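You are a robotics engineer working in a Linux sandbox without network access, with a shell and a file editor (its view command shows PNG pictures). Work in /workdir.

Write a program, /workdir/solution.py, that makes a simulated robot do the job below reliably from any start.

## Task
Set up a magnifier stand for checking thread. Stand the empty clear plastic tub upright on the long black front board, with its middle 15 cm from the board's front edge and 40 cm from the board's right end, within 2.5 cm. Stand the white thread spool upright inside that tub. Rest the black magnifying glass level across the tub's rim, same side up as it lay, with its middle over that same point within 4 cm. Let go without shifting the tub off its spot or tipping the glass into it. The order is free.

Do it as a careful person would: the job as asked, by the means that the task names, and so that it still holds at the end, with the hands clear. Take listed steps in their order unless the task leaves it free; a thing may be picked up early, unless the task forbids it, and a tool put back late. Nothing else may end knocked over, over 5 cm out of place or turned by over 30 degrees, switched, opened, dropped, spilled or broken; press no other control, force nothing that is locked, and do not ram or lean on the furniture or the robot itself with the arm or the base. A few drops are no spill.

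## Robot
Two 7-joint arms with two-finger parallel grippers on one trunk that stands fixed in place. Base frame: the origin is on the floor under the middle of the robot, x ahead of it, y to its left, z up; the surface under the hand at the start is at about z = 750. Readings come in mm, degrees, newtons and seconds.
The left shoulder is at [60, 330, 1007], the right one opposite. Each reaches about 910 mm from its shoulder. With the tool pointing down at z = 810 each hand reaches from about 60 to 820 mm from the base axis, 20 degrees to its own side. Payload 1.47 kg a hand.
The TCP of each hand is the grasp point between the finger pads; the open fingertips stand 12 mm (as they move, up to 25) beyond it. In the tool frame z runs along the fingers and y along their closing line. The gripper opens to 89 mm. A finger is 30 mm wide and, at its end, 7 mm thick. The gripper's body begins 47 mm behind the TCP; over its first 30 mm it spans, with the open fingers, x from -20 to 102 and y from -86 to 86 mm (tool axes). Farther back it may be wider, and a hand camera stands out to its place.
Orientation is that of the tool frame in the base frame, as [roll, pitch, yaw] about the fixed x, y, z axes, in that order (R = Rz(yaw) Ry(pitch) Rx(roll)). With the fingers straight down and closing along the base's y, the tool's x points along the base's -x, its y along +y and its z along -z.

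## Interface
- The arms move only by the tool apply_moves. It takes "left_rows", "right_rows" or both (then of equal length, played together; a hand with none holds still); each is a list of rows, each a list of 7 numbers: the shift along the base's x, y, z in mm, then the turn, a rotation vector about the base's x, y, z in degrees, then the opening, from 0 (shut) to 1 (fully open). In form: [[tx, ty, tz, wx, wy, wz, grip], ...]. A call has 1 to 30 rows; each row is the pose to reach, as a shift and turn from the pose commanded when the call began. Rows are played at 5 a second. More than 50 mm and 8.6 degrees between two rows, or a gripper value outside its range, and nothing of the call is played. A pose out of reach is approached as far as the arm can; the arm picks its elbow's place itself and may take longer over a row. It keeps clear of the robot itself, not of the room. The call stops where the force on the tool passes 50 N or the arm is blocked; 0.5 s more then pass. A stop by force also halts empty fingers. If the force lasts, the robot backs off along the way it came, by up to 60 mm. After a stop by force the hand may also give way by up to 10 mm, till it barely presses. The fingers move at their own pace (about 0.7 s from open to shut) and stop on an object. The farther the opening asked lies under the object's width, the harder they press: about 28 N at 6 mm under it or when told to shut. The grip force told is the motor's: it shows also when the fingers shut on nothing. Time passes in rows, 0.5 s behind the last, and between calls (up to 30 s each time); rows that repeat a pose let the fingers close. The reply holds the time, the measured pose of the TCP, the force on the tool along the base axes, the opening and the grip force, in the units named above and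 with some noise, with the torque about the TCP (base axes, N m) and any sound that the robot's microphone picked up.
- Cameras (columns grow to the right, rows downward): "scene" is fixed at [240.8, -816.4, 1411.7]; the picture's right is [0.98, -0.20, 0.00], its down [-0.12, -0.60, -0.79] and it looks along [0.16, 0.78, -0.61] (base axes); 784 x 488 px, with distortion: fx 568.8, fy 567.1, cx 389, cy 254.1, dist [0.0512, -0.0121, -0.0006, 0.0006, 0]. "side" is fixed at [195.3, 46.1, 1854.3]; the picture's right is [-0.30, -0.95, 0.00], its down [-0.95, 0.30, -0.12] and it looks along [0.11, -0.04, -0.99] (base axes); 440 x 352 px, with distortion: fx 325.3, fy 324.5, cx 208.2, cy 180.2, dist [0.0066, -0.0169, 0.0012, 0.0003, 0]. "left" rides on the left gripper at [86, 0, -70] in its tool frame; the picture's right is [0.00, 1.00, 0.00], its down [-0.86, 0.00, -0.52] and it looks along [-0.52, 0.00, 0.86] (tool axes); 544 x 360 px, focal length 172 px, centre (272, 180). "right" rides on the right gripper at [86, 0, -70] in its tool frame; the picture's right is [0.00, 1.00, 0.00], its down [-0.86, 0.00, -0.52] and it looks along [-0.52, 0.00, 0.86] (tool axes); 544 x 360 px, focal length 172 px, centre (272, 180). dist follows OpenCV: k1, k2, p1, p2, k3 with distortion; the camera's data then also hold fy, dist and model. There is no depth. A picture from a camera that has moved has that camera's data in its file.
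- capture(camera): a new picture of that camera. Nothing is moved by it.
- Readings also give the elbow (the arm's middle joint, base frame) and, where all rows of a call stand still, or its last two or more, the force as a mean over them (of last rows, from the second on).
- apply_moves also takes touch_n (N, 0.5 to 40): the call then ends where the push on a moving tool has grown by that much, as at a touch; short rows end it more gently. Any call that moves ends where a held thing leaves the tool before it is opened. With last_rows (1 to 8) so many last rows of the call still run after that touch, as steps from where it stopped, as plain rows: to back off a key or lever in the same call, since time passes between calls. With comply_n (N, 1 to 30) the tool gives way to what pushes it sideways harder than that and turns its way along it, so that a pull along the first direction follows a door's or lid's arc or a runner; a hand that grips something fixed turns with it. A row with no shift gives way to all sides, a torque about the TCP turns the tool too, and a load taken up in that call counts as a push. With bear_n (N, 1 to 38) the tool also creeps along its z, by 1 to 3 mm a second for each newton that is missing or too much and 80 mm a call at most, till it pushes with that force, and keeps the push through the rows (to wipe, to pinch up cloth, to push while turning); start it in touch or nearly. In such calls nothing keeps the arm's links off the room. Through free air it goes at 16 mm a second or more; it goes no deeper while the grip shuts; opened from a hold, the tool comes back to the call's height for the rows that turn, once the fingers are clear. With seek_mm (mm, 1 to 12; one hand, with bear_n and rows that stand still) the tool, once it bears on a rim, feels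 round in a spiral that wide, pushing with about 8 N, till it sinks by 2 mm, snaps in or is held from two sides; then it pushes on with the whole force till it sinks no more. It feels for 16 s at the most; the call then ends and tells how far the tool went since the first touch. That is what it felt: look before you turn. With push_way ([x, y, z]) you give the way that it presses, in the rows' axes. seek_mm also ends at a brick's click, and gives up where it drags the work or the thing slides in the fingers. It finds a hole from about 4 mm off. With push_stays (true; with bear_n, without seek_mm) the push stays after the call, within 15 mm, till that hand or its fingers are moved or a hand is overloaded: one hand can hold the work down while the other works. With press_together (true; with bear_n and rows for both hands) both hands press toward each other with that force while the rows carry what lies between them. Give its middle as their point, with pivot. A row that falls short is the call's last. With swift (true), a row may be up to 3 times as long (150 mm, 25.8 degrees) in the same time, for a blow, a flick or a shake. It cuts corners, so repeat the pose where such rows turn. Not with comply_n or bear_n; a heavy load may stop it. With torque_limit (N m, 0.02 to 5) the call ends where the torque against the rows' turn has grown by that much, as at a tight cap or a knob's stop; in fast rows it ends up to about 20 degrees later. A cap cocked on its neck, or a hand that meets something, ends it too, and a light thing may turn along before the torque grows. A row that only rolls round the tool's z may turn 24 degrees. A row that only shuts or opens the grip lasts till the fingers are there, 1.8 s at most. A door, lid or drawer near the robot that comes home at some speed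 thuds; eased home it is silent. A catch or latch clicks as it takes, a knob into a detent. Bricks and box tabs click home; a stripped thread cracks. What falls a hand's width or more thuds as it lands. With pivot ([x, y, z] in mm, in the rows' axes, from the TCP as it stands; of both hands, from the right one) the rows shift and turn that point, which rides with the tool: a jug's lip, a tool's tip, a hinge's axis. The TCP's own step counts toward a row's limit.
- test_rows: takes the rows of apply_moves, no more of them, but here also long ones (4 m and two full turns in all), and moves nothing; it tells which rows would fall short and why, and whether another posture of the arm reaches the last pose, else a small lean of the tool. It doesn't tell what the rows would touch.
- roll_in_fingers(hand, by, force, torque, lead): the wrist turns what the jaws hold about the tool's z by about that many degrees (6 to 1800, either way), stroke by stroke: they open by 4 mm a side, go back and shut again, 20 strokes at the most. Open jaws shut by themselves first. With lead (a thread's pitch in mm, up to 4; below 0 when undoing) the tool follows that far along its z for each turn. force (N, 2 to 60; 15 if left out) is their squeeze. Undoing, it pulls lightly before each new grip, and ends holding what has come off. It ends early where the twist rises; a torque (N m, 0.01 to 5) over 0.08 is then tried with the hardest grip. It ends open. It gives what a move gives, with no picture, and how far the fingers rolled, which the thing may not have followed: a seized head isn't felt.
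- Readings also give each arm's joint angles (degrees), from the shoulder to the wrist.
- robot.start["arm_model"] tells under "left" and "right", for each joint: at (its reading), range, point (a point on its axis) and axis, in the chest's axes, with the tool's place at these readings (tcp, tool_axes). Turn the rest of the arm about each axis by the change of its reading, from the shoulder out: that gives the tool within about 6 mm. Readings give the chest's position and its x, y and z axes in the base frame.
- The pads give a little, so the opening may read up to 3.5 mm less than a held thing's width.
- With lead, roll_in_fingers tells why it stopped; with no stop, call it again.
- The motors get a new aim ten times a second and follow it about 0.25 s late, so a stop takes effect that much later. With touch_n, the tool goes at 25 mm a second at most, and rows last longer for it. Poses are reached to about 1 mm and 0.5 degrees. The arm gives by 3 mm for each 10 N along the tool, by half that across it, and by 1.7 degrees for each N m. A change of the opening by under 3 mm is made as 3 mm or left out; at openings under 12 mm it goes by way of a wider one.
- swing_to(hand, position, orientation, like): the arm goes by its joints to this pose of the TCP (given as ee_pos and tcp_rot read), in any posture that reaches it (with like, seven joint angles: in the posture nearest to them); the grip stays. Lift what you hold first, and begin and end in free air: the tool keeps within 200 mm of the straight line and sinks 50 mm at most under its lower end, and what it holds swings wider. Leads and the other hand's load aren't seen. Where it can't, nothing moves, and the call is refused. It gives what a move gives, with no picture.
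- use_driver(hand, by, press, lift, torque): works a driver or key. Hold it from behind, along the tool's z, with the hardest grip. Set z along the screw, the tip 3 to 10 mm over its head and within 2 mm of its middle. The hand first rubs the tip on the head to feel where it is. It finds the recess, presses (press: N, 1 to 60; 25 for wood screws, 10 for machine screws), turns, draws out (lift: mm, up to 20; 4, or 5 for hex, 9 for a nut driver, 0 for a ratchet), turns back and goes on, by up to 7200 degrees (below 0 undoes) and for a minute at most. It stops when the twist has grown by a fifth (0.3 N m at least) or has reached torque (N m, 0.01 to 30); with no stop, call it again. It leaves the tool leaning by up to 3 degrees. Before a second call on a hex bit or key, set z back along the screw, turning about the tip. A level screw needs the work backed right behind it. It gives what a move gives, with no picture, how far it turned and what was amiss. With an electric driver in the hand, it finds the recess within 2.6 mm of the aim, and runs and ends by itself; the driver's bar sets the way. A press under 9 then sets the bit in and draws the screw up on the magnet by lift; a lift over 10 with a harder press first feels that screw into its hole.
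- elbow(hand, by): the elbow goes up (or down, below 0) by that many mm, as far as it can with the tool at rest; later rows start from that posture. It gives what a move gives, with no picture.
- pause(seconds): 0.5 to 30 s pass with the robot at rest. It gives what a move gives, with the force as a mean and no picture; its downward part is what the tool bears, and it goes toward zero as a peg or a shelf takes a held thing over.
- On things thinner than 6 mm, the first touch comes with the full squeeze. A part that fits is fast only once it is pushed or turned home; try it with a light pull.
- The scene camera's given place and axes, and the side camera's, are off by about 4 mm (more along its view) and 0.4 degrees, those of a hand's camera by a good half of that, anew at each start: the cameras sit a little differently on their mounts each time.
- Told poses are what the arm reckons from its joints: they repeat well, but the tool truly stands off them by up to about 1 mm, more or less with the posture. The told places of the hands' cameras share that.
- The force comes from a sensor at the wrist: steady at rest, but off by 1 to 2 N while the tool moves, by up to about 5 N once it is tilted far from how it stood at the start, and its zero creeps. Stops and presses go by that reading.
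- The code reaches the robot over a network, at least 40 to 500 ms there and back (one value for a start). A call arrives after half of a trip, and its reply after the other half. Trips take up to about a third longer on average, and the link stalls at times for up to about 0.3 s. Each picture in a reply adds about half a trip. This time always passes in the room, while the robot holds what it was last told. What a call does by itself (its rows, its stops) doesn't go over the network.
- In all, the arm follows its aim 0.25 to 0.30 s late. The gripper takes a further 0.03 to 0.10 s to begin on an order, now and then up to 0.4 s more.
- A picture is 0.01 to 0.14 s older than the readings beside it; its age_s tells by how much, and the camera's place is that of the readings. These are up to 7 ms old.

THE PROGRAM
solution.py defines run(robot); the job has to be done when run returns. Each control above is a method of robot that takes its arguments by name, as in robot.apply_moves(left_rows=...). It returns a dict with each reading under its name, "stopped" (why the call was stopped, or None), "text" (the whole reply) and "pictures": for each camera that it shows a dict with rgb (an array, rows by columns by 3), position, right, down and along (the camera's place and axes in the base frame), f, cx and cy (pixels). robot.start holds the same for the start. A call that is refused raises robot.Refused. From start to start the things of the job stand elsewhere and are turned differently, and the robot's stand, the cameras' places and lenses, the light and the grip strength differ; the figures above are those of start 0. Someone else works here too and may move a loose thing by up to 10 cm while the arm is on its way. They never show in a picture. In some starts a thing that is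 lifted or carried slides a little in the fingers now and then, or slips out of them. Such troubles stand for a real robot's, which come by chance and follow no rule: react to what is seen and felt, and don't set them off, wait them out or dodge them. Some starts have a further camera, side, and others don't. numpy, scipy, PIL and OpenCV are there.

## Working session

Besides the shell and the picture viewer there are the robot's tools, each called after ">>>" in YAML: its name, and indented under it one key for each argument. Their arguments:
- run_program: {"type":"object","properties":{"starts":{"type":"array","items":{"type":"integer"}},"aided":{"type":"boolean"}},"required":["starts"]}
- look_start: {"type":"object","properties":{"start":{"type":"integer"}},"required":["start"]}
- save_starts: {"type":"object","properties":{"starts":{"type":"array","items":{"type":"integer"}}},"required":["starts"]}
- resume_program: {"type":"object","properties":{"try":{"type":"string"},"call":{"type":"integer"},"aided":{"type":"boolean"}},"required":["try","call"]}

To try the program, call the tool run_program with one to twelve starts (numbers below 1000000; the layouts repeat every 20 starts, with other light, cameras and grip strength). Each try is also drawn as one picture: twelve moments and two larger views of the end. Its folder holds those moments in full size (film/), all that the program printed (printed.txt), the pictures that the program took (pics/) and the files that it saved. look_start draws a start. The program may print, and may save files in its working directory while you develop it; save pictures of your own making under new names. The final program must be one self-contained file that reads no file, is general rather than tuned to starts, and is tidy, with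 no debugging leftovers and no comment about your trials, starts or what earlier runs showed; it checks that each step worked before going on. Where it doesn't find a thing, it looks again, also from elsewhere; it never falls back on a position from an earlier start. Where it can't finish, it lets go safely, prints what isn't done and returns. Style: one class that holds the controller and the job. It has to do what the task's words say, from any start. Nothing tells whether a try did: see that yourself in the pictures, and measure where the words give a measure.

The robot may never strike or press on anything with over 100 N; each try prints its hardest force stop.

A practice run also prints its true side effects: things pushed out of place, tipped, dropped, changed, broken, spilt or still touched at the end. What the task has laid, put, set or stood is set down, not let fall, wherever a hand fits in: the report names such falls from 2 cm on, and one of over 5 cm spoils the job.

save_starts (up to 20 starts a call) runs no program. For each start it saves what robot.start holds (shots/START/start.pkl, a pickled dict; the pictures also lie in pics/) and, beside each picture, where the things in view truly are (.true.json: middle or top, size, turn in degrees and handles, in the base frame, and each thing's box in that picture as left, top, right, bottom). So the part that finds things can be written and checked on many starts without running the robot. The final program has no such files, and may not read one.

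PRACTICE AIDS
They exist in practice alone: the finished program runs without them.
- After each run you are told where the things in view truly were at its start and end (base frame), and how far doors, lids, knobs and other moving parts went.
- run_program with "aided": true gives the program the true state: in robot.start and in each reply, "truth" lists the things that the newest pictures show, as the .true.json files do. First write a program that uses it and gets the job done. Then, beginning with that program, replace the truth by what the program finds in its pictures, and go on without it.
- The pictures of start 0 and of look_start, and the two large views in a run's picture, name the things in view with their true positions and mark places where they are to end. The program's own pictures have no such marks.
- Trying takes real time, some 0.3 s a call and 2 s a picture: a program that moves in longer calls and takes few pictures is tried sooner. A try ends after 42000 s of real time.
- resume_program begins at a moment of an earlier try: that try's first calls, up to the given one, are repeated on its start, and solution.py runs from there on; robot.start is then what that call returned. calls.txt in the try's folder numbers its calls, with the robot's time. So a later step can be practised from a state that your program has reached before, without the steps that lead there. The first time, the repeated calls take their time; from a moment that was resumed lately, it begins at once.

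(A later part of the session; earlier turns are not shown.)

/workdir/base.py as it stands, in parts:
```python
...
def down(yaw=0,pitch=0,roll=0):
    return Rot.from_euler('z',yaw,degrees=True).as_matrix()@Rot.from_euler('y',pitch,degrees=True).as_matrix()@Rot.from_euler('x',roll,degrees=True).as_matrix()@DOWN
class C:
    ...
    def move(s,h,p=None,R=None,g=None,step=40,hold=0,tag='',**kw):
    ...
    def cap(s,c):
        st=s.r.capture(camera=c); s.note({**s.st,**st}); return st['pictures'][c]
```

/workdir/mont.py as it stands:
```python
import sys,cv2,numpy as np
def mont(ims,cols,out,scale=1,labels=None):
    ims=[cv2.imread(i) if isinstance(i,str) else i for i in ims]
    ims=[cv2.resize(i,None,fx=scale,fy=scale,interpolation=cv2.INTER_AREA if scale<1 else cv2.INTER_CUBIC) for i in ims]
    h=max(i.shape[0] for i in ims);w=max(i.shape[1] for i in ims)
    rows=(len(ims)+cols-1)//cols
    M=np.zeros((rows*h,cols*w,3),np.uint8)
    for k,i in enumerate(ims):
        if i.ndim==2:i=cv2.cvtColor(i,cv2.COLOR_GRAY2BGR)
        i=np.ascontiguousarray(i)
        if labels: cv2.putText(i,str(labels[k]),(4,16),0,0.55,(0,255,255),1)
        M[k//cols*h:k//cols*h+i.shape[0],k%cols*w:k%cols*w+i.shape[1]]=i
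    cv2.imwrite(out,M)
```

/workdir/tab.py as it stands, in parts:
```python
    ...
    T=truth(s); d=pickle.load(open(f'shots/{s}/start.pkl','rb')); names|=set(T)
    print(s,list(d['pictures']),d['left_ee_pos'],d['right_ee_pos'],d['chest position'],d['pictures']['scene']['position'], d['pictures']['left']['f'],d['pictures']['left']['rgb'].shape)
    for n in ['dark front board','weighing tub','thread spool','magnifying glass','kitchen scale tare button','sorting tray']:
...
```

View /workdir/v/a.png

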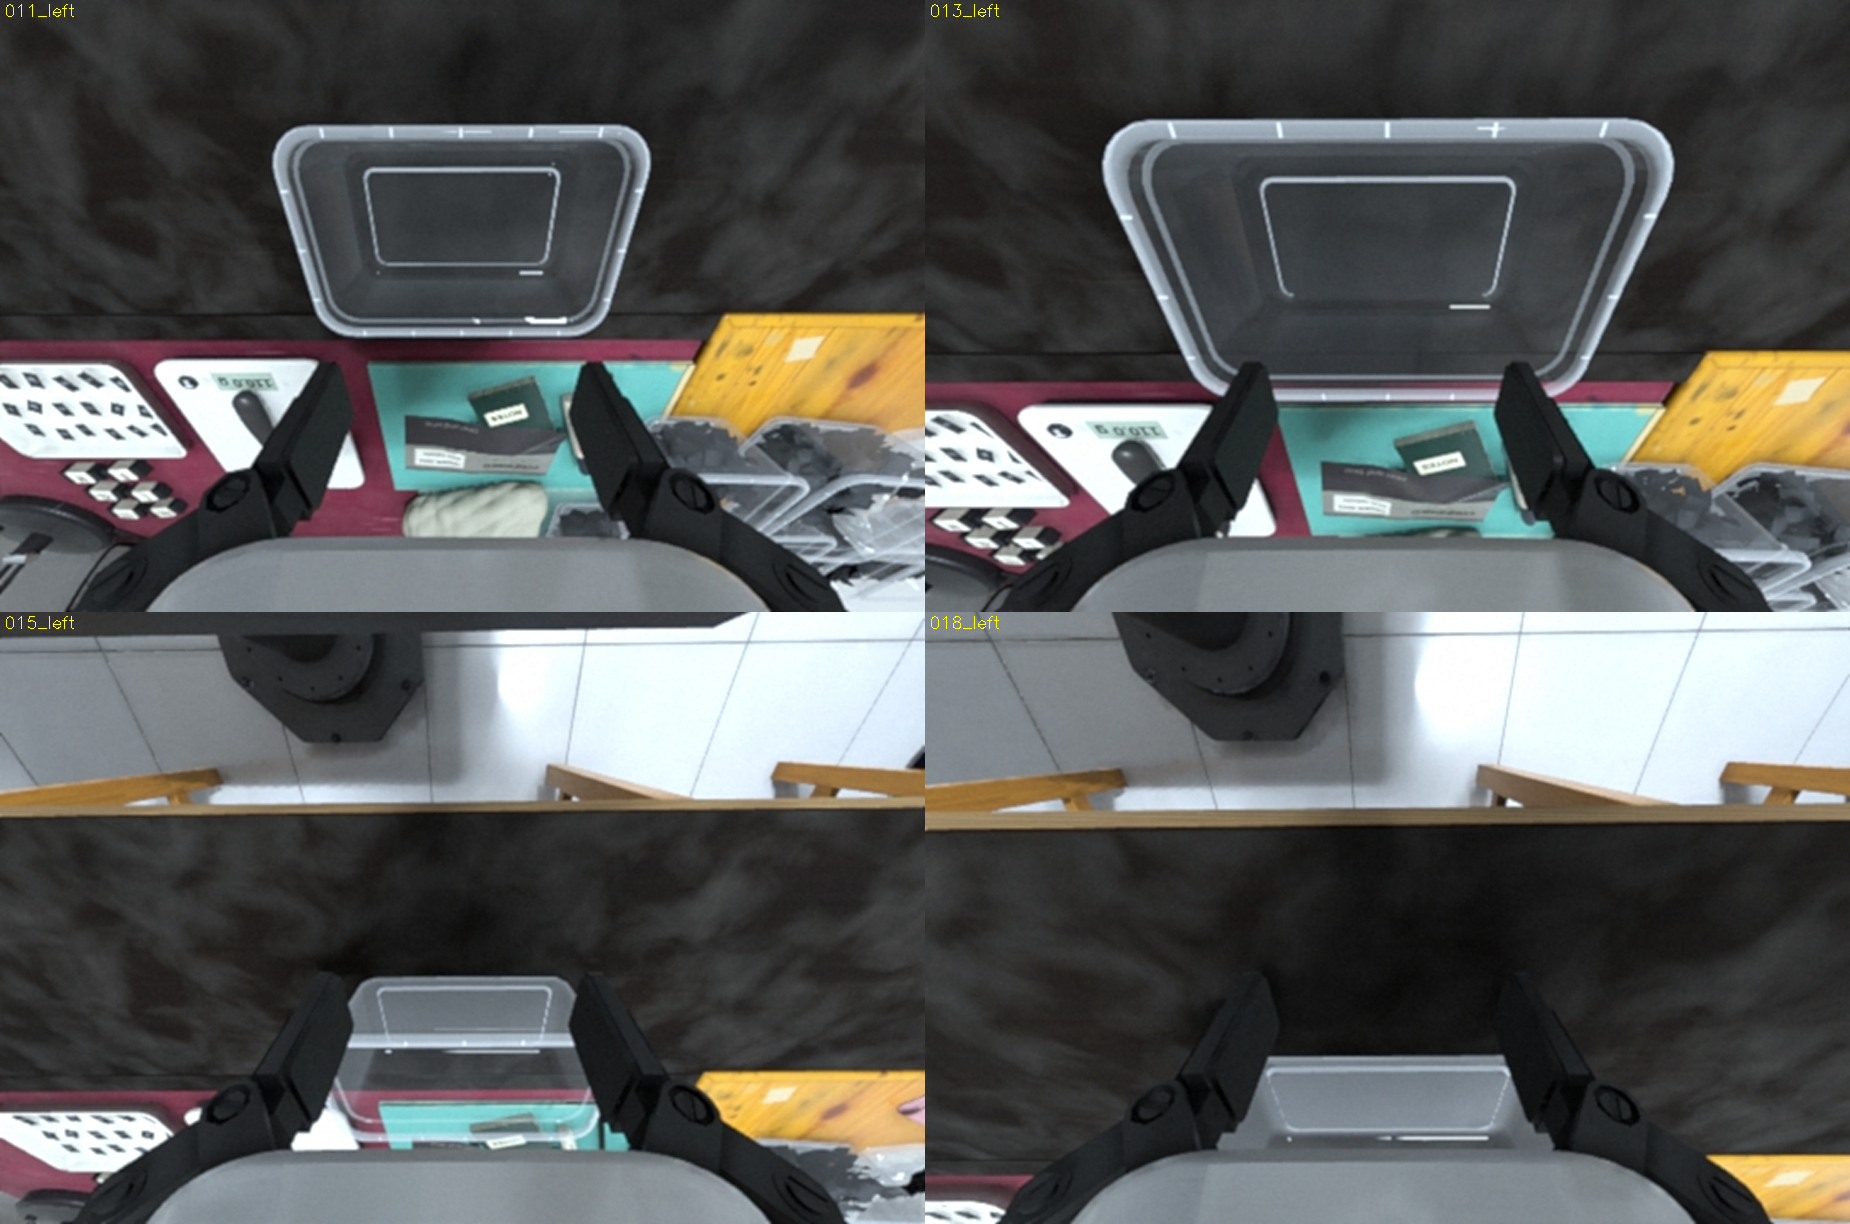

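View /workdir/v/b.png

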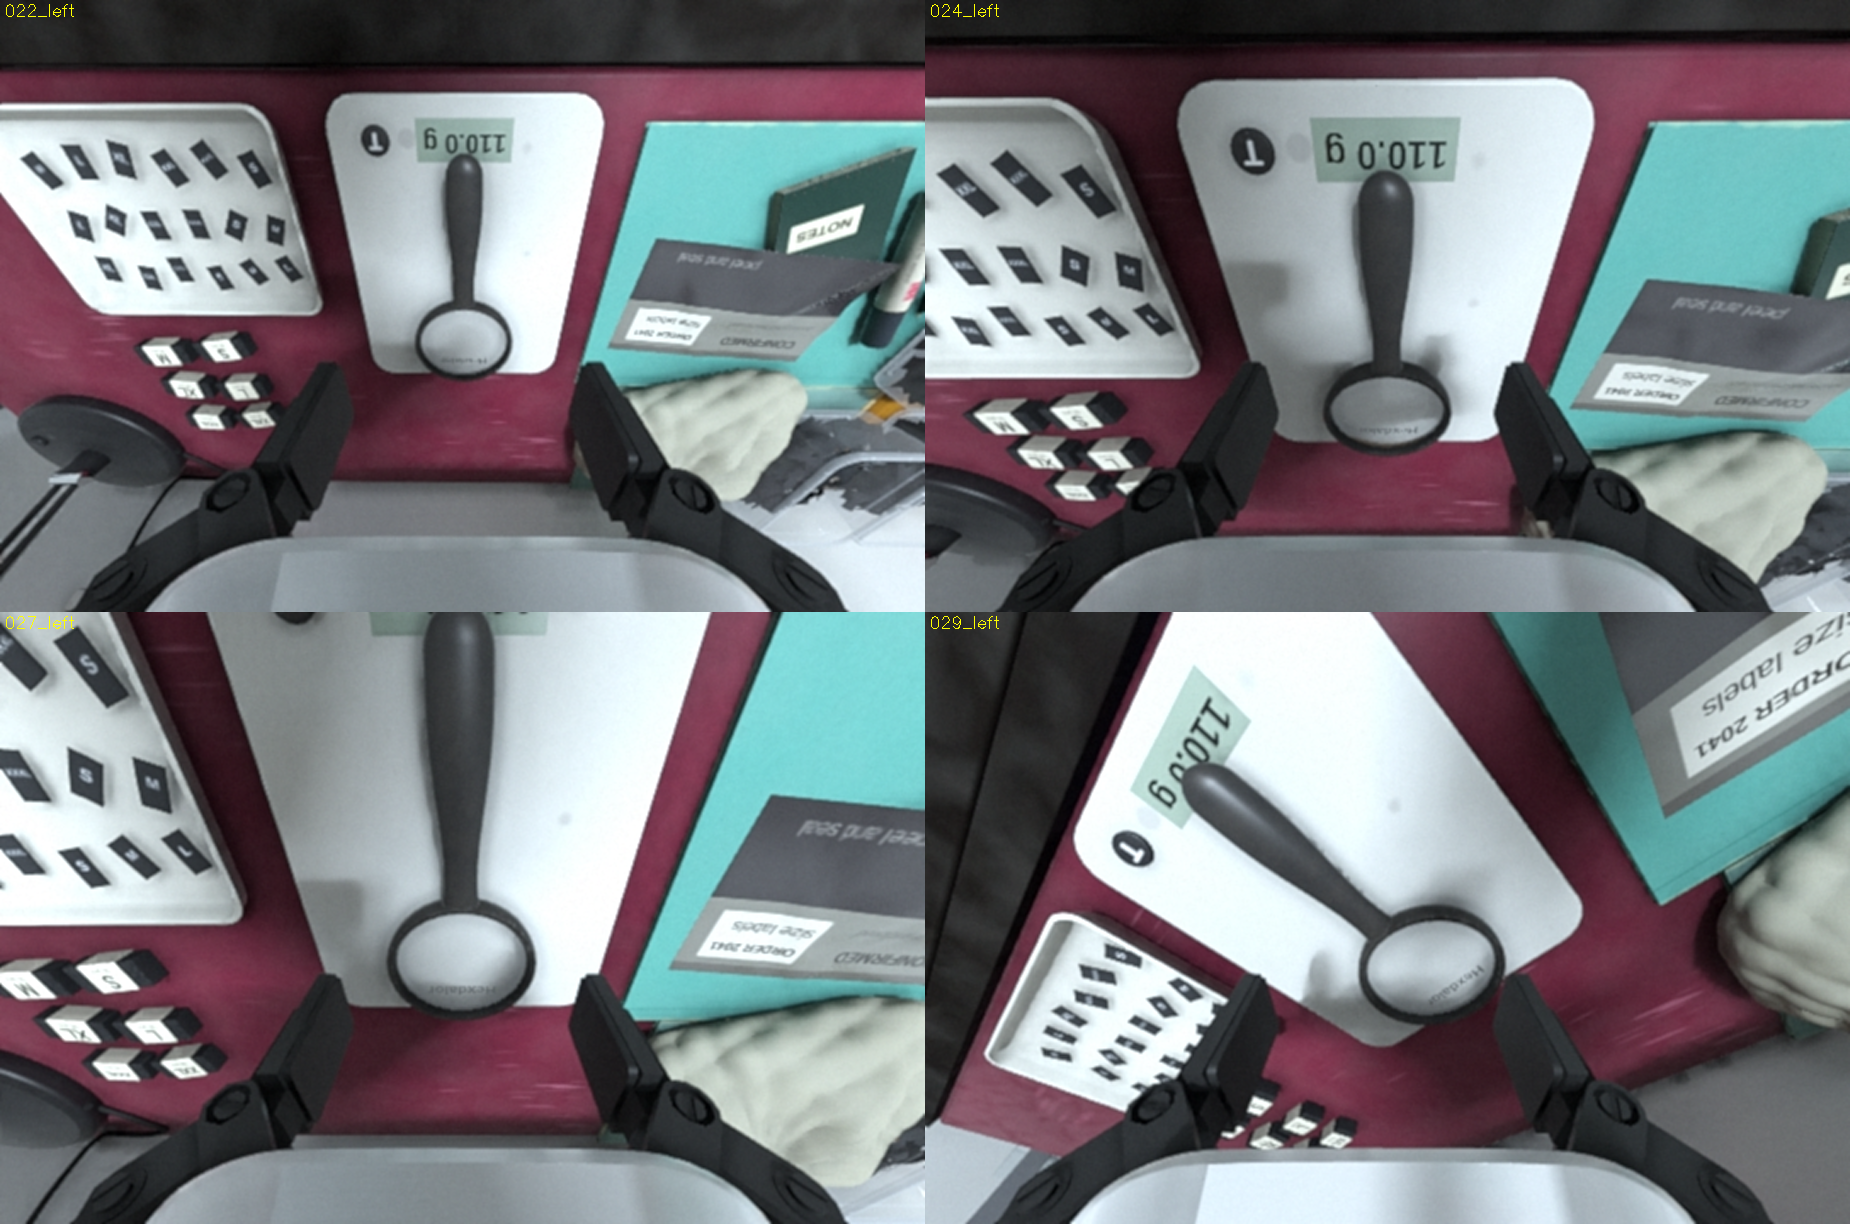

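View /workdir/v/c.png

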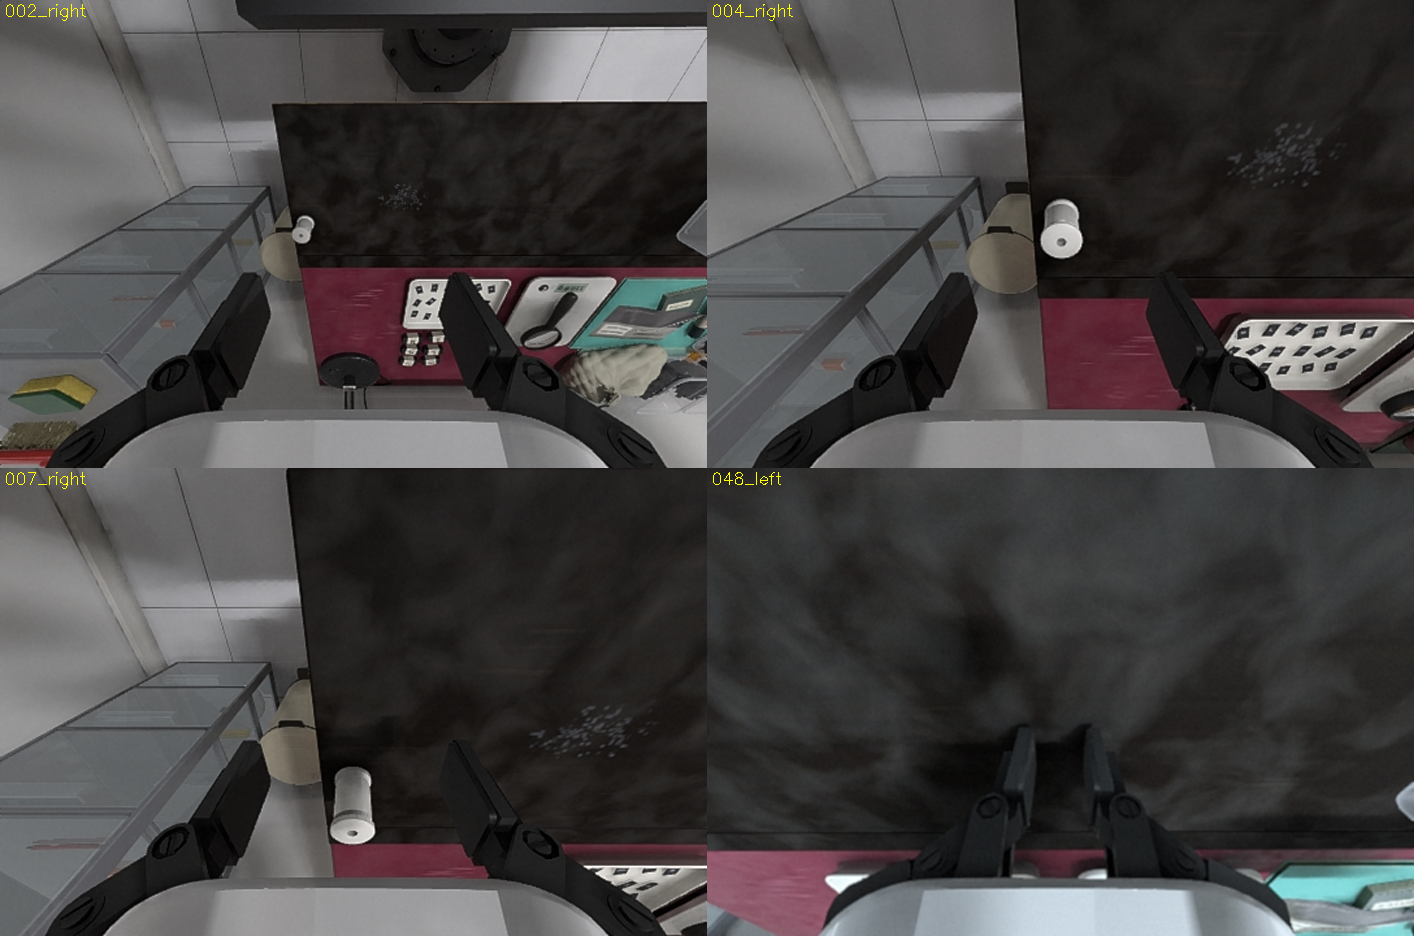

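```bash
cd /workdir; cat > vis.py <<'E'
import json,cv2,numpy as np
def load(p):
    p=p.replace('.png','')
    d=json.load(open(p+'.json')); d={k:(np.array(v) if isinstance(v,list) else v) for k,v in d.items()}
    d['rgb']=cv2.imread(p+'.png')[:,:,::-1].copy(); return d
def proj(c,P):
    d=np.asarray(P,float)-c['position']; z=d@c['along']
    return np.stack([c['cx']+c['f']*(d@c['right'])/z,c['cy']+c.get('fy',c['f'])*(d@c['down'])/z],-1)
def top(c,ctr,z,half,res):
    a=np.arange(-half[0],half[0],res);b=np.arange(-half[1],half[1],res)
    X,Y=np.meshgrid(ctr[0]+a,ctr[1]+b,indexing='ij')
    uv=proj(c,np.stack([X,Y,X*0+z],-1)).astype(np.float32)-0.5
    im=cv2.remap(c['rgb'],uv[...,0],uv[...,1],cv2.INTER_CUBIC)[:,:,::-1].copy()
    for k in range(-200,201,10):
        i=int((k+half[0])/res);j=int((k+half[1])/res)
        col=(0,0,255) if k%50==0 else (0,200,0)
        if 0<=i<im.shape[0]: im[i,::4]=col
        if 0<=j<im.shape[1]: im[::4,j]=col
    return im
E
python3 -c "
from vis import *; from mont import *
d='runs/002_start0/pics/'
mont([top(load(d+'013_left'),(415,314),816,(105,105),.25),top(load(d+'022_left'),(670,100),772,(105,105),.25)],2,'v/a.png')
"; grep -h "joints allow" runs/002_start0/printed.txt; cat runs/002_start0/calls.txt | head; grep -l dist shots/*/pics/000_left.json shots/*/pics/000_right.json
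```

```text
right joints allow a turn about the tool's z of: [360.0, -90.0]
chest axes: [[1.0, 0.0, 0.0001], [0.0, 1.0, 0.0], [-0.0001, 0.0, 1.0]] dict_keys(['stopped', 'text', 'clock', 'left_ee_pos', 'left_tcp_rot', 'left_ft_force', 'left_wrist_torque', 'left_grip_width', 'left_grasp_force', 'left_joint angles', 'left_elbow', 'right_ee_pos', 'right_tcp_rot', 'right_ft_force', 'right_wrist_torque', 'right_grip_width', 'right_grasp_force', 'right_joint angles', 'right_elbow', "right joints allow a turn about the tool's z of", 'chest position', 'chest axes', 'truth', 'pictures']) []
1 1.7 s apply_moves
2 2.2 s capture
3 4.6 s apply_moves
4 5.1 s capture
5 6.7 s apply_moves
6 7.1 s capture
7 9.3 s apply_moves
8 11.5 s apply_moves
9 12.0 s capture
10 13.6 s apply_moves
```

View /workdir/v/a.png

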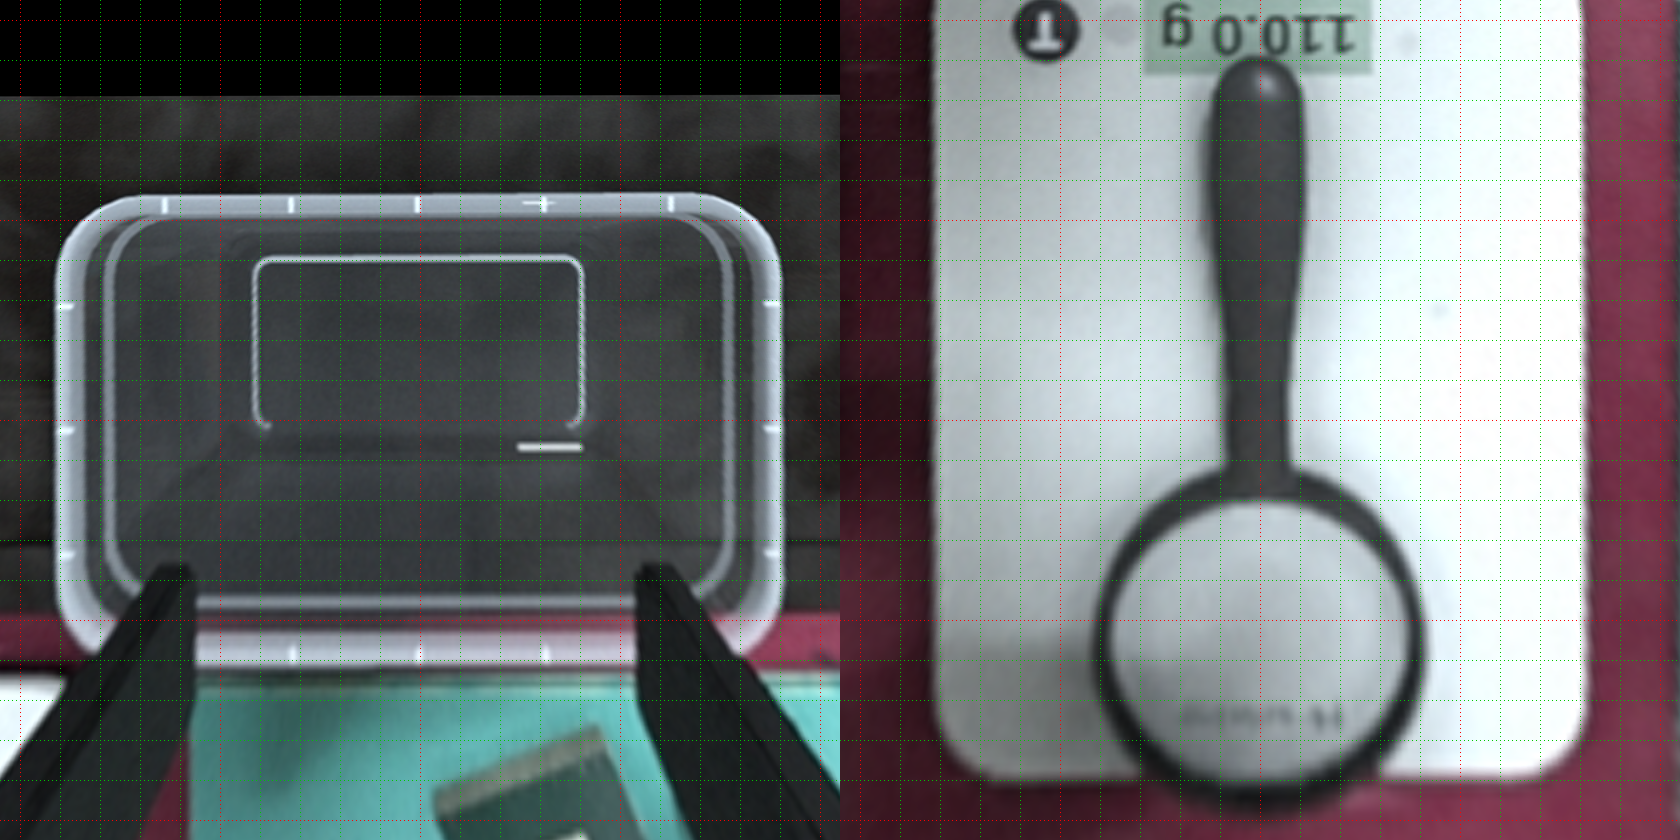

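```bash
cd /workdir; cat base.py > solution.py; cat >> solution.py <<'E'
def run(robot):
    c=C(robot)
    def T(n,cam=None):
        if cam: c.cap(cam)
        t=c.T[n]; print('   TRUE',n,t['centre'],t['yaw'],t['tilt'],t['foot_top_z']); return np.array(t['centre'])
    b=c.T['dark front board']['top']; goal=np.array([b[0]+25,b[1]-445])
    c.move('right',[330,-350,1000],down()); c.cap('right')
    tub=T('weighing tub')
    c.move('left',[tub[0],tub[1]+87,880],down(),g=40); tub=T('weighing tub','left')
    c.move('left',[tub[0],tub[1]+87,860],down())
    c.move('left',[tub[0],tub[1]+87,822],down(),step=10)
    c.move('left',g=0,hold=3,tag='shut'); T('weighing tub','left')
    c.move('left',[tub[0],tub[1]+87,840],down(),step=6,hold=3,tag='lift'); T('weighing tub','left')
    c.move('left',[goal[0],goal[1]+87,840],down(),step=20,hold=3); T('weighing tub','left')
    c.move('left',[goal[0],goal[1]+87,818],down(),step=3,touch_n=2,tag='set'); T('weighing tub','left')
    c.move('left',g=40,hold=2)
    c.move('left',[goal[0],goal[1]+87,900],down(),step=20); tub=T('weighing tub','left')
    c.move('left',[420,300,950],down())
    sp=T('thread spool')
    c.move('right',[sp[0],sp[1],850],down(),g=60); sp=T('thread spool','right')
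    c.move('right',[sp[0],sp[1],830],down())
    c.move('right',[sp[0],sp[1],790],down(),step=10)
    c.move('right',g=15,hold=3,tag='shut'); T('thread spool','right')
    c.move('right',[sp[0],sp[1],870],down(),step=15); T('thread spool','right')
    c.move('right',[tub[0],tub[1],870],down(),step=25)
    c.move('right',[tub[0],tub[1],805],down(),step=15)
    c.move('right',[tub[0],tub[1],788],down(),step=2,touch_n=2,tag='set'); T('thread spool','right')
    c.move('right',g=50,hold=2)
    c.move('right',[tub[0],tub[1],900],down(),step=20); T('thread spool','right')
    c.move('right',[350,-350,950],down())
    mg=T('magnifying glass')
    c.move('left',[mg[0]-10,mg[1],880],down(),g=50); mg=T('magnifying glass','left')
    c.move('left',[mg[0]-10,mg[1],800],down(),step=15)
    c.move('left',[mg[0]-10,mg[1],790],down(),step=3,touch_n=2)
    c.move('left',g=0,hold=3,tag='shut'); T('magnifying glass','left')
    c.move('left',[mg[0]-10,mg[1],860],down(),step=10,hold=4,tag='lift'); T('magnifying glass','left')
    c.move('left',[tub[0]-15,tub[1],860],down(),step=20,hold=4); T('magnifying glass','left')
    c.move('left',[tub[0]-15,tub[1],836],down(),step=2,touch_n=2,tag='set'); T('magnifying glass','left')
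    c.move('left',g=45,hold=2); T('magnifying glass','left')
    c.move('left',[tub[0]-15,tub[1],930],down(),step=15); T('magnifying glass','left'); T('weighing tub'); T('thread spool')
    c.move('left',[400,250,1000],down())
E
```

```text
(no output)
```

>>> run_program:
  starts: [9]
  aided: true

```text
start 9: the program ran to its end; ended at 94 s after 51 calls; force stops 0; side effects: none; picture: runs/003_start9/film.png
truly, at the start (base frame, mm): weighing tub middle [385.0, 240.0, 783.0], turned 0.0 degrees; dark front board top [325.0, 355.0, 750.0], turned -90.0 degrees; thread spool middle [273.0, -321.0, 771.0], turned 64.0 degrees; empty tub top [385.0, 240.0, 754.0], turned 0.0 degrees; magnifying glass middle [620.0, 50.0, 772.0], turned 0.0 degrees; kitchen scale tare button middle [519.0, -5.0, 764.0], slid to -0.0 (shut 0.0, open 2.0); kitchen scale middle [605.0, 50.0, 754.0], turned -90.0 degrees; size label middle [532.0, -215.0, 749.0], turned 0.0 degrees; size label middle [531.0, -185.0, 749.0], turned -16.0 degrees; size label middle [538.0, -245.0, 749.0], turned 20.0 degrees; size label middle [536.0, -154.0, 749.0], turned 21.0 degrees; notebook middle [585.0, 323.0, 754.0], turned -158.0 degrees; size label middle [531.0, -125.0, 749.0], turned 26.0 degrees; size label middle [537.0, -95.0, 749.0], turned 19.0 degrees; tape roll middle [670.0, 210.0, 1327.0], turned -94.0 degrees; size label middle [572.0, -215.0, 749.0], turned -34.0 degrees
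truly, at the end (base frame, mm): weighing tub middle [350.0, -92.0, 783.0], turned 0.0 degrees; dark front board top [325.0, 355.0, 750.0], turned -90.0 degrees; thread spool middle [349.0, -91.0, 775.0], turned 64.0 degrees; empty tub top [350.0, -92.0, 754.0], turned 0.0 degrees; magnifying glass middle [346.0, -93.0, 825.0], turned 0.0 degrees; size label middle [538.0, -245.0, 749.0], turned 20.0 degrees; size label middle [532.0, -215.0, 749.0], turned 0.0 degrees; notebook middle [585.0, 323.0, 754.0], turned -158.0 degrees; size label middle [531.0, -185.0, 749.0], turned -16.0 degrees; size label middle [577.0, -245.0, 749.0], turned -21.0 degrees; size label middle [572.0, -215.0, 749.0], turned -34.0 degrees; size label middle [536.0, -154.0, 749.0], turned 21.0 degrees; marker middle [606.0, 395.0, 759.0], turned -70.0 degrees; size label middle [576.0, -186.0, 749.0], turned 1.0 degrees; size label middle [613.0, -245.0, 749.0], turned -8.0 degrees; ledger middle [627.0, 334.0, 747.0], turned -90.0 degrees
truly, parts that move: kitchen scale tare button slides from 0 (shut) to 2 (open) mm: -0 at the start, -0 to -0 on the way, -0 at the end
s [620.0, 50.0, 772.0] 0.0 0 [763.0, 781.0]
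 left t 64.0 [610.0, 49.8, 879.8] [-179.9, 0.1, 180.0] F [0.0, 0.0, 0.5] M [-0.01, 0.0, 0.02] w 49.9 0.0 stop None J [36.7, 33.6, -12.7, 85.8, 8.0, 61.3, -157.7] []
   TRUE magnifying glass [620.0, 50.0, 772.0] 0.0 0 [763.0, 781.0]
 left t 67.0 [610.6, 49.7, 800.8] [-180.0, -0.1, -180.0] F [0.2, 0.0, -0.1] M [-0.01, 0.02, 0.0] w 49.9 0.0 stop None J [37.0, 40.0, -12.6, 89.2, 10.3, 52.1, -159.2] []
 left t 68.8 [609.7, 50.1, 789.6] [-180.0, -0.1, -180.0] F [0.2, -0.1, 0.2] M [0.0, 0.02, 0.01] w 49.9 0.1 stop None J [36.8, 40.8, -12.3, 89.7, 10.4, 50.7, -159.3] []
shut left t 71.0 [609.4, 50.2, 789.3] [-180.0, -0.1, -180.0] F [-0.1, 0.0, 0.0] M [-0.02, 0.0, 0.0] w 19.2 27.4 stop None J [36.8, 40.8, -12.3, 89.8, 10.4, 50.6, -159.3] []
   TRUE magnifying glass [620.0, 50.0, 772.0] 0.0 0 [763.0, 781.0]
lift left t 75.1 [610.3, 50.0, 860.5] [-180.0, -0.2, -180.0] F [0.0, 0.4, -1.4] M [-0.06, 0.03, 0.0] w 19.2 27.9 stop None J [38.1, 35.3, -14.4, 86.6, 9.7, 59.4, -158.8] []
   TRUE magnifying glass [621.0, 49.0, 843.0] 0.0 0 [834.0, 852.0]
 left t 80.8 [334.6, -91.5, 858.9] [179.9, 0.4, 180.0] F [0.2, 0.3, -1.6] M [-0.04, 0.06, 0.01] w 19.2 28.0 stop None J [63.8, 13.9, -7.1, 118.5, 1.8, 47.5, -124.2] []
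   TRUE magnifying glass [345.0, -92.0, 842.0] 0.0 0 [833.0, 852.0]
set left t 84.9 [335.3, -92.5, 842.1] [-180.0, 0.0, -180.0] F [0.1, -0.1, -0.4] M [-0.02, 0.04, 0.0] w 19.2 28.0 stop stopped in row 12 (left hand): the force on the tool changed by as much as was asked; the commanded pose now lies on the row's line, as far along as the tool got J [63.2, 15.9, -6.5, 118.9, 2.4, 45.4, -124.9] []
   TRUE magnifying glass [346.0, -93.0, 825.0] 0.0 0 [815.0, 834.0]
 left t 87.7 [335.4, -92.5, 842.3] [-180.0, 0.0, -180.0] F [0.1, 0.0, 0.0] M [-0.01, 0.01, 0.01] w 45.3 0.1 stop None J [63.2, 15.9, -6.5, 118.8, 2.4, 45.4, -124.8] []
   TRUE magnifying glass [346.0, -93.0, 825.0] 0.0 0 [815.0, 834.0]
 left t 90.6 [334.9, -91.2, 930.2] [-180.0, 0.1, -180.0] F [0.0, -0.1, 0.1] M [0.01, -0.01, 0.0] w 45.3 0.2 stop None J [62.3, 8.3, -5.6, 113.2, 0.9, 58.5, -123.8] []
   TRUE magnifying glass [346.0, -93.0, 825.0] 0.0 0 [815.0, 834.0]
   TRUE weighing tub [350.0, -92.0, 783.0] 0.0 0 [750.0, 816.0]
   TRUE thread spool [349.0, -91.0, 775.0] 64.0 0 [754.0, 797.0]
 left t 94.1 [399.3, 250.4, 999.3] [-179.8, 0.0, 179.9] F [-0.1, -0.1, 0.1] M [0.01, -0.02, 0.01] w 45.3 0.2 stop None J [44.4, -28.1, -26.5, 135.3, -12.7, 70.7, -155.2] []
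```

```bash
cd /workdir; sed 's/stopped in row.*got/TOUCH/' runs/003_start9/printed.txt | head -38; python3 -c "
from mont import *; import glob
f=sorted(glob.glob('runs/003_start9/pics/*.png'))[4:]
mont(f,4,'v/a.png',0.85,[i[-13:] for i in f])"
```

```text
 right t 1.9 [329.6, -350.4, 999.9] [179.9, 0.1, -180.0] F [0.0, 0.1, 0.0] M [-0.02, 0.0, 0.0] w 88.7 0.1 stop None J [58.3, -62.7, -41.5, 143.8, -36.1, 91.1, -144.7] []
   TRUE weighing tub [385.0, 240.0, 783.0] 0.0 0 [750.0, 816.0]
 left t 5.0 [384.9, 327.0, 880.2] [-179.9, 0.0, 179.9] F [0.3, 0.2, 0.3] M [-0.02, 0.04, 0.0] w 39.7 0.2 stop None J [27.4, -23.6, -27.2, 153.0, -13.9, 49.1, -168.7] []
   TRUE weighing tub [385.0, 240.0, 783.0] 0.0 0 [750.0, 816.0]
 left t 7.0 [384.7, 327.5, 859.4] [180.0, -0.1, 179.9] F [0.4, -0.1, 0.1] M [0.0, 0.06, 0.0] w 39.7 0.1 stop None J [27.7, -20.7, -28.2, 154.7, -13.8, 44.7, -169.1] []
 left t 8.8 [385.4, 326.2, 822.6] [180.0, 0.0, 179.9] F [0.4, 0.2, 0.0] M [-0.03, 0.05, 0.0] w 39.7 0.1 stop None J [29.1, -14.1, -30.1, 156.9, -12.1, 35.9, -170.5] []
shut left t 11.0 [384.9, 326.3, 823.6] [-179.3, 0.0, -179.6] F [0.3, -0.1, 2.5] M [-0.47, 0.06, -0.01] w 6.8 27.2 stop None J [29.1, -14.4, -30.5, 157.0, -11.2, 36.0, -171.1] []
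   TRUE weighing tub [386.0, 239.0, 783.0] 0.0 0 [750.0, 817.0]
lift left t 14.2 [385.7, 326.8, 839.0] [180.0, 0.2, 179.9] F [-0.1, -0.1, 2.0] M [-0.54, 0.05, -0.04] w 5.6 26.9 stop None J [28.3, -17.2, -29.2, 156.0, -13.1, 39.7, -169.7] []
   TRUE weighing tub [385.0, 243.0, 791.0] 0.0 6 [748.0, 833.0]
 left t 20.0 [349.9, -2.7, 841.1] [179.9, 0.2, -180.0] F [0.7, 0.6, 2.7] M [-0.42, 0.09, 0.07] w 5.3 26.8 stop None J [50.4, 5.6, -1.4, 133.0, -0.1, 41.4, -130.9] []
   TRUE weighing tub [349.0, -87.0, 792.0] 0.0 7 [748.0, 835.0]
set left t 23.3 [350.8, -3.8, 827.7] [-179.6, -0.1, -179.9] F [0.0, 1.0, 3.0] M [-0.47, -0.13, 0.05] w 6.8 27.5 stop TOUCH J [49.8, 7.3, -1.0, 133.6, 0.7, 38.9, -131.6] []
   TRUE weighing tub [350.0, -90.0, 785.0] 0.0 2 [749.0, 821.0]
 left t 26.0 [350.5, -2.3, 826.9] [179.0, -0.3, -179.9] F [0.0, 0.2, 0.0] M [-0.03, 0.01, 0.0] w 40.0 0.2 stop None J [50.1, 7.9, -1.1, 132.7, -0.4, 40.4, -130.6] []
 left t 27.7 [349.1, -3.7, 900.4] [180.0, 0.0, 179.6] F [0.3, -0.1, -0.1] M [0.01, 0.04, 0.0] w 40.0 0.0 stop None J [49.4, -0.6, -0.3, 129.2, -0.1, 51.3, -131.3] []
   TRUE weighing tub [350.0, -92.0, 783.0] 0.0 0 [750.0, 816.0]
 left t 31.1 [420.1, 300.5, 948.9] [-179.7, 0.1, 180.0] F [0.1, 0.2, -0.2] M [-0.04, 0.01, 0.0] w 40.0 0.1 stop None J [30.1, -21.7, -23.6, 139.8, -9.5, 60.5, -167.3] []
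   TRUE thread spool [273.0, -321.0, 771.0] 64.0 0 [750.0, 793.0]
 right t 33.1 [272.5, -321.2, 850.0] [-180.0, 0.0, 179.9] F [-0.3, 0.0, 0.1] M [0.02, -0.05, 0.0] w 60.1 0.1 stop None J [48.4, -68.3, -52.5, 171.3, -50.2, 73.8, -138.7] []
   TRUE thread spool [273.0, -321.0, 771.0] 64.0 0 [750.0, 793.0]
 right t 35.1 [272.6, -321.2, 830.1] [-180.0, -0.1, 179.9] F [-0.1, -0.1, 0.5] M [0.02, -0.02, 0.0] w 60.1 0.0 stop None J [48.2, -65.2, -56.8, 172.8, -54.3, 69.3, -138.2] []
 right t 37.2 [273.7, -320.9, 789.9] [-180.0, 0.0, -180.0] F [0.0, 0.0, 0.2] M [0.01, 0.0, 0.0] w 60.1 0.0 stop None J [50.6, -57.1, -67.9, 174.4, -64.7, 59.4, -135.5] []
shut right t 39.6 [273.6, -320.8, 790.1] [-180.0, 0.0, -180.0] F [-0.1, 0.0, 0.6] M [0.01, -0.01, 0.0] w 27.3 27.6 stop None J [50.5, -57.2, -67.8, 174.4, -64.6, 59.4, -135.4] []
   TRUE thread spool [273.0, -321.0, 772.0] 64.0 0 [750.0, 793.0]
 right t 42.5 [272.6, -320.7, 870.3] [-180.0, 0.0, -180.0] F [-0.1, 0.1, 0.1] M [-0.01, -0.01, -0.01] w 27.3 28.1 stop None J [49.3, -70.1, -48.5, 169.3, -46.2, 77.4, -139.0] []
   TRUE thread spool [272.0, -321.0, 852.0] 64.0 0 [830.0, 873.0]
 right t 47.2 [350.3, -93.2, 869.2] [179.9, 0.2, -180.0] F [-0.1, -0.3, -0.2] M [0.03, -0.02, 0.0] w 27.3 27.5 stop None J [101.3, -20.2, -61.6, 144.2, -24.1, 48.1, -122.3] []
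 right t 50.0 [350.0, -91.9, 804.9] [-179.9, 0.0, -180.0] F [0.0, 0.1, 0.2] M [0.0, 0.01, 0.01] w 27.3 27.8 stop None J [122.3, -1.9, -83.2, 148.0, -3.6, 32.3, -138.0] []
set right t 52.6 [350.0, -90.9, 794.0] [-179.9, 0.1, -179.9] F [0.1, 0.0, 0.3] M [0.01, -0.01, 0.0] w 27.3 27.8 stop TOUCH J [114.8, 6.6, -73.8, 148.0, 12.2, 30.7, -149.4] []
   TRUE thread spool [349.0, -91.0, 775.0] 64.0 0 [754.0, 797.0]
 right t 55.3 [350.0, -90.9, 794.1] [-179.9, 0.0, -179.9] F [0.0, -0.1, 0.1] M [0.03, -0.01, 0.0] w 49.9 0.2 stop None J [114.8, 6.6, -73.8, 148.0, 12.2, 30.8, -149.5] []
 right t 57.9 [350.3, -92.1, 900.5] [-180.0, 0.1, -179.8] F [-0.1, 0.0, 0.2] M [0.01, -0.01, 0.0] w 49.9 0.1 stop None J [98.8, -24.0, -57.0, 141.3, -24.7, 54.9, -121.2] []
   TRUE thread spool [349.0, -91.0, 775.0] 64.0 0 [754.0, 797.0]
 right t 61.0 [349.4, -350.1, 949.7] [179.9, 0.0, 179.7] F [-0.1, 0.1, 0.1] M [-0.02, 0.0, -0.01] w 49.9 0.0 stop None J [61.3, -61.5, -50.5, 147.8, -43.0, 83.8, -142.9] []
   TRUE magnifying glass [620.0, 50.0, 772.0] 0.0 0 [763.0, 781.0]
 left t 64.0 [610.0, 49.8, 879.8] [-179.9, 0.1, 180.0] F [0.0, 0.0, 0.5] M [-0.01, 0.0, 0.02] w 49.9 0.0 stop None J [36.7, 33.6, -12.7, 85.8, 8.0, 61.3, -157.7] []
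   TRUE magnifying glass [620.0, 50.0, 772.0] 0.0 0 [763.0, 781.0]
```

View /workdir/v/a.png

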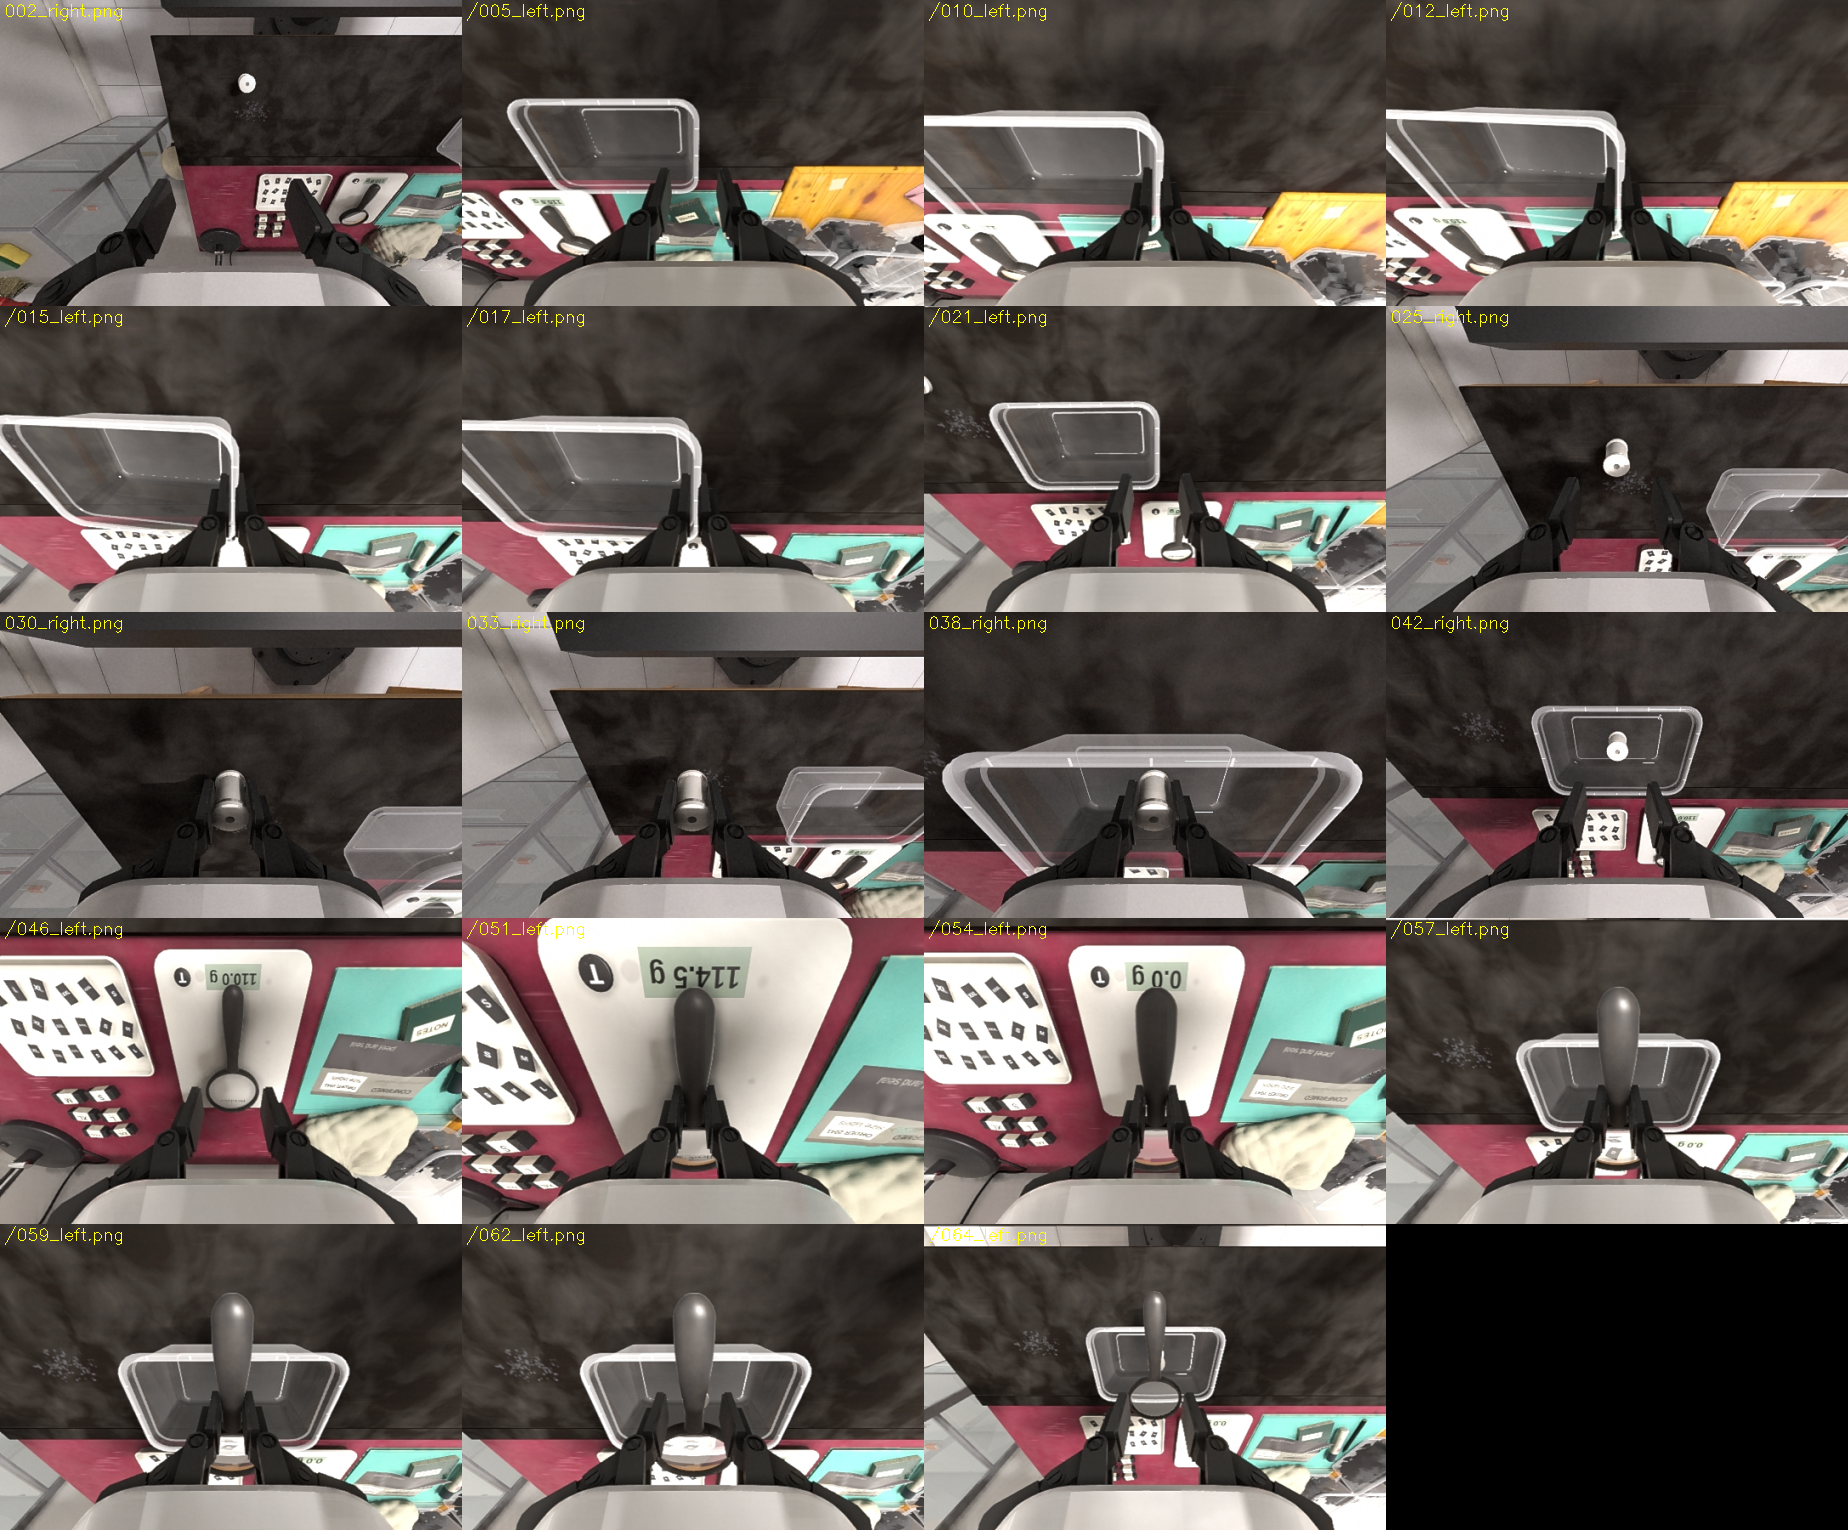

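```bash
cd /workdir; cat base.py > solution.py; cat >> solution.py <<'E'
def run(robot):
    c=C(robot)
    def T(n,cam=None):
        if cam: c.cap(cam)
        t=c.T[n]; print('   TRUE',n,t['centre'],t['yaw'],t['tilt'],t['foot_top_z']); return np.array(t['centre'])
    c.move('right',[330,-380,1000],down(-20)); c.cap('right')
    tub=T('weighing tub')
    for lean,z,off in((10,822,53),(10,810,51),(7,815,52)):
        R=Rot.from_euler('y',lean,degrees=True).as_matrix()@down(90); up=-R[:,2]
        p=np.array([tub[0]+off,tub[1],z])
        c.move('left',p+up*70,R,g=40); tub=T('weighing tub','left')
        c.move('left',p,R,step=10)
        c.move('left',g=0,hold=3,tag='shut'); T('weighing tub','left')
        c.move('left',p+[0,0,25],R,step=6,hold=3,tag='lift'); T('weighing tub','left')
        c.move('left',p+[0,-20,25],R,step=6,hold=3,tag='lift')
        c.move('left',p+[0,-20,-5],R,step=3,touch_n=2,tag='set'); T('weighing tub','left')
        c.move('left',g=40,hold=2)
        c.move('left',p+[0,-20,0]+up*70,R,step=20); tub=T('weighing tub','left')
    r=robot.test_rows(left_rows=[[100,0,0,0,0,0,1],[900,0,0,0,0,0,1]]); print(r)
    r=robot.test_rows(left_rows=[[100,0,0,0,0,0,1],[100,0,0,0,0,-170,1]]); print(r)
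    r=robot.test_rows(left_rows=[[100,0,0,0,0,0,1],[100,0,0,0,0,90,1]]); print(r)
E
```

```text
(no output)
```

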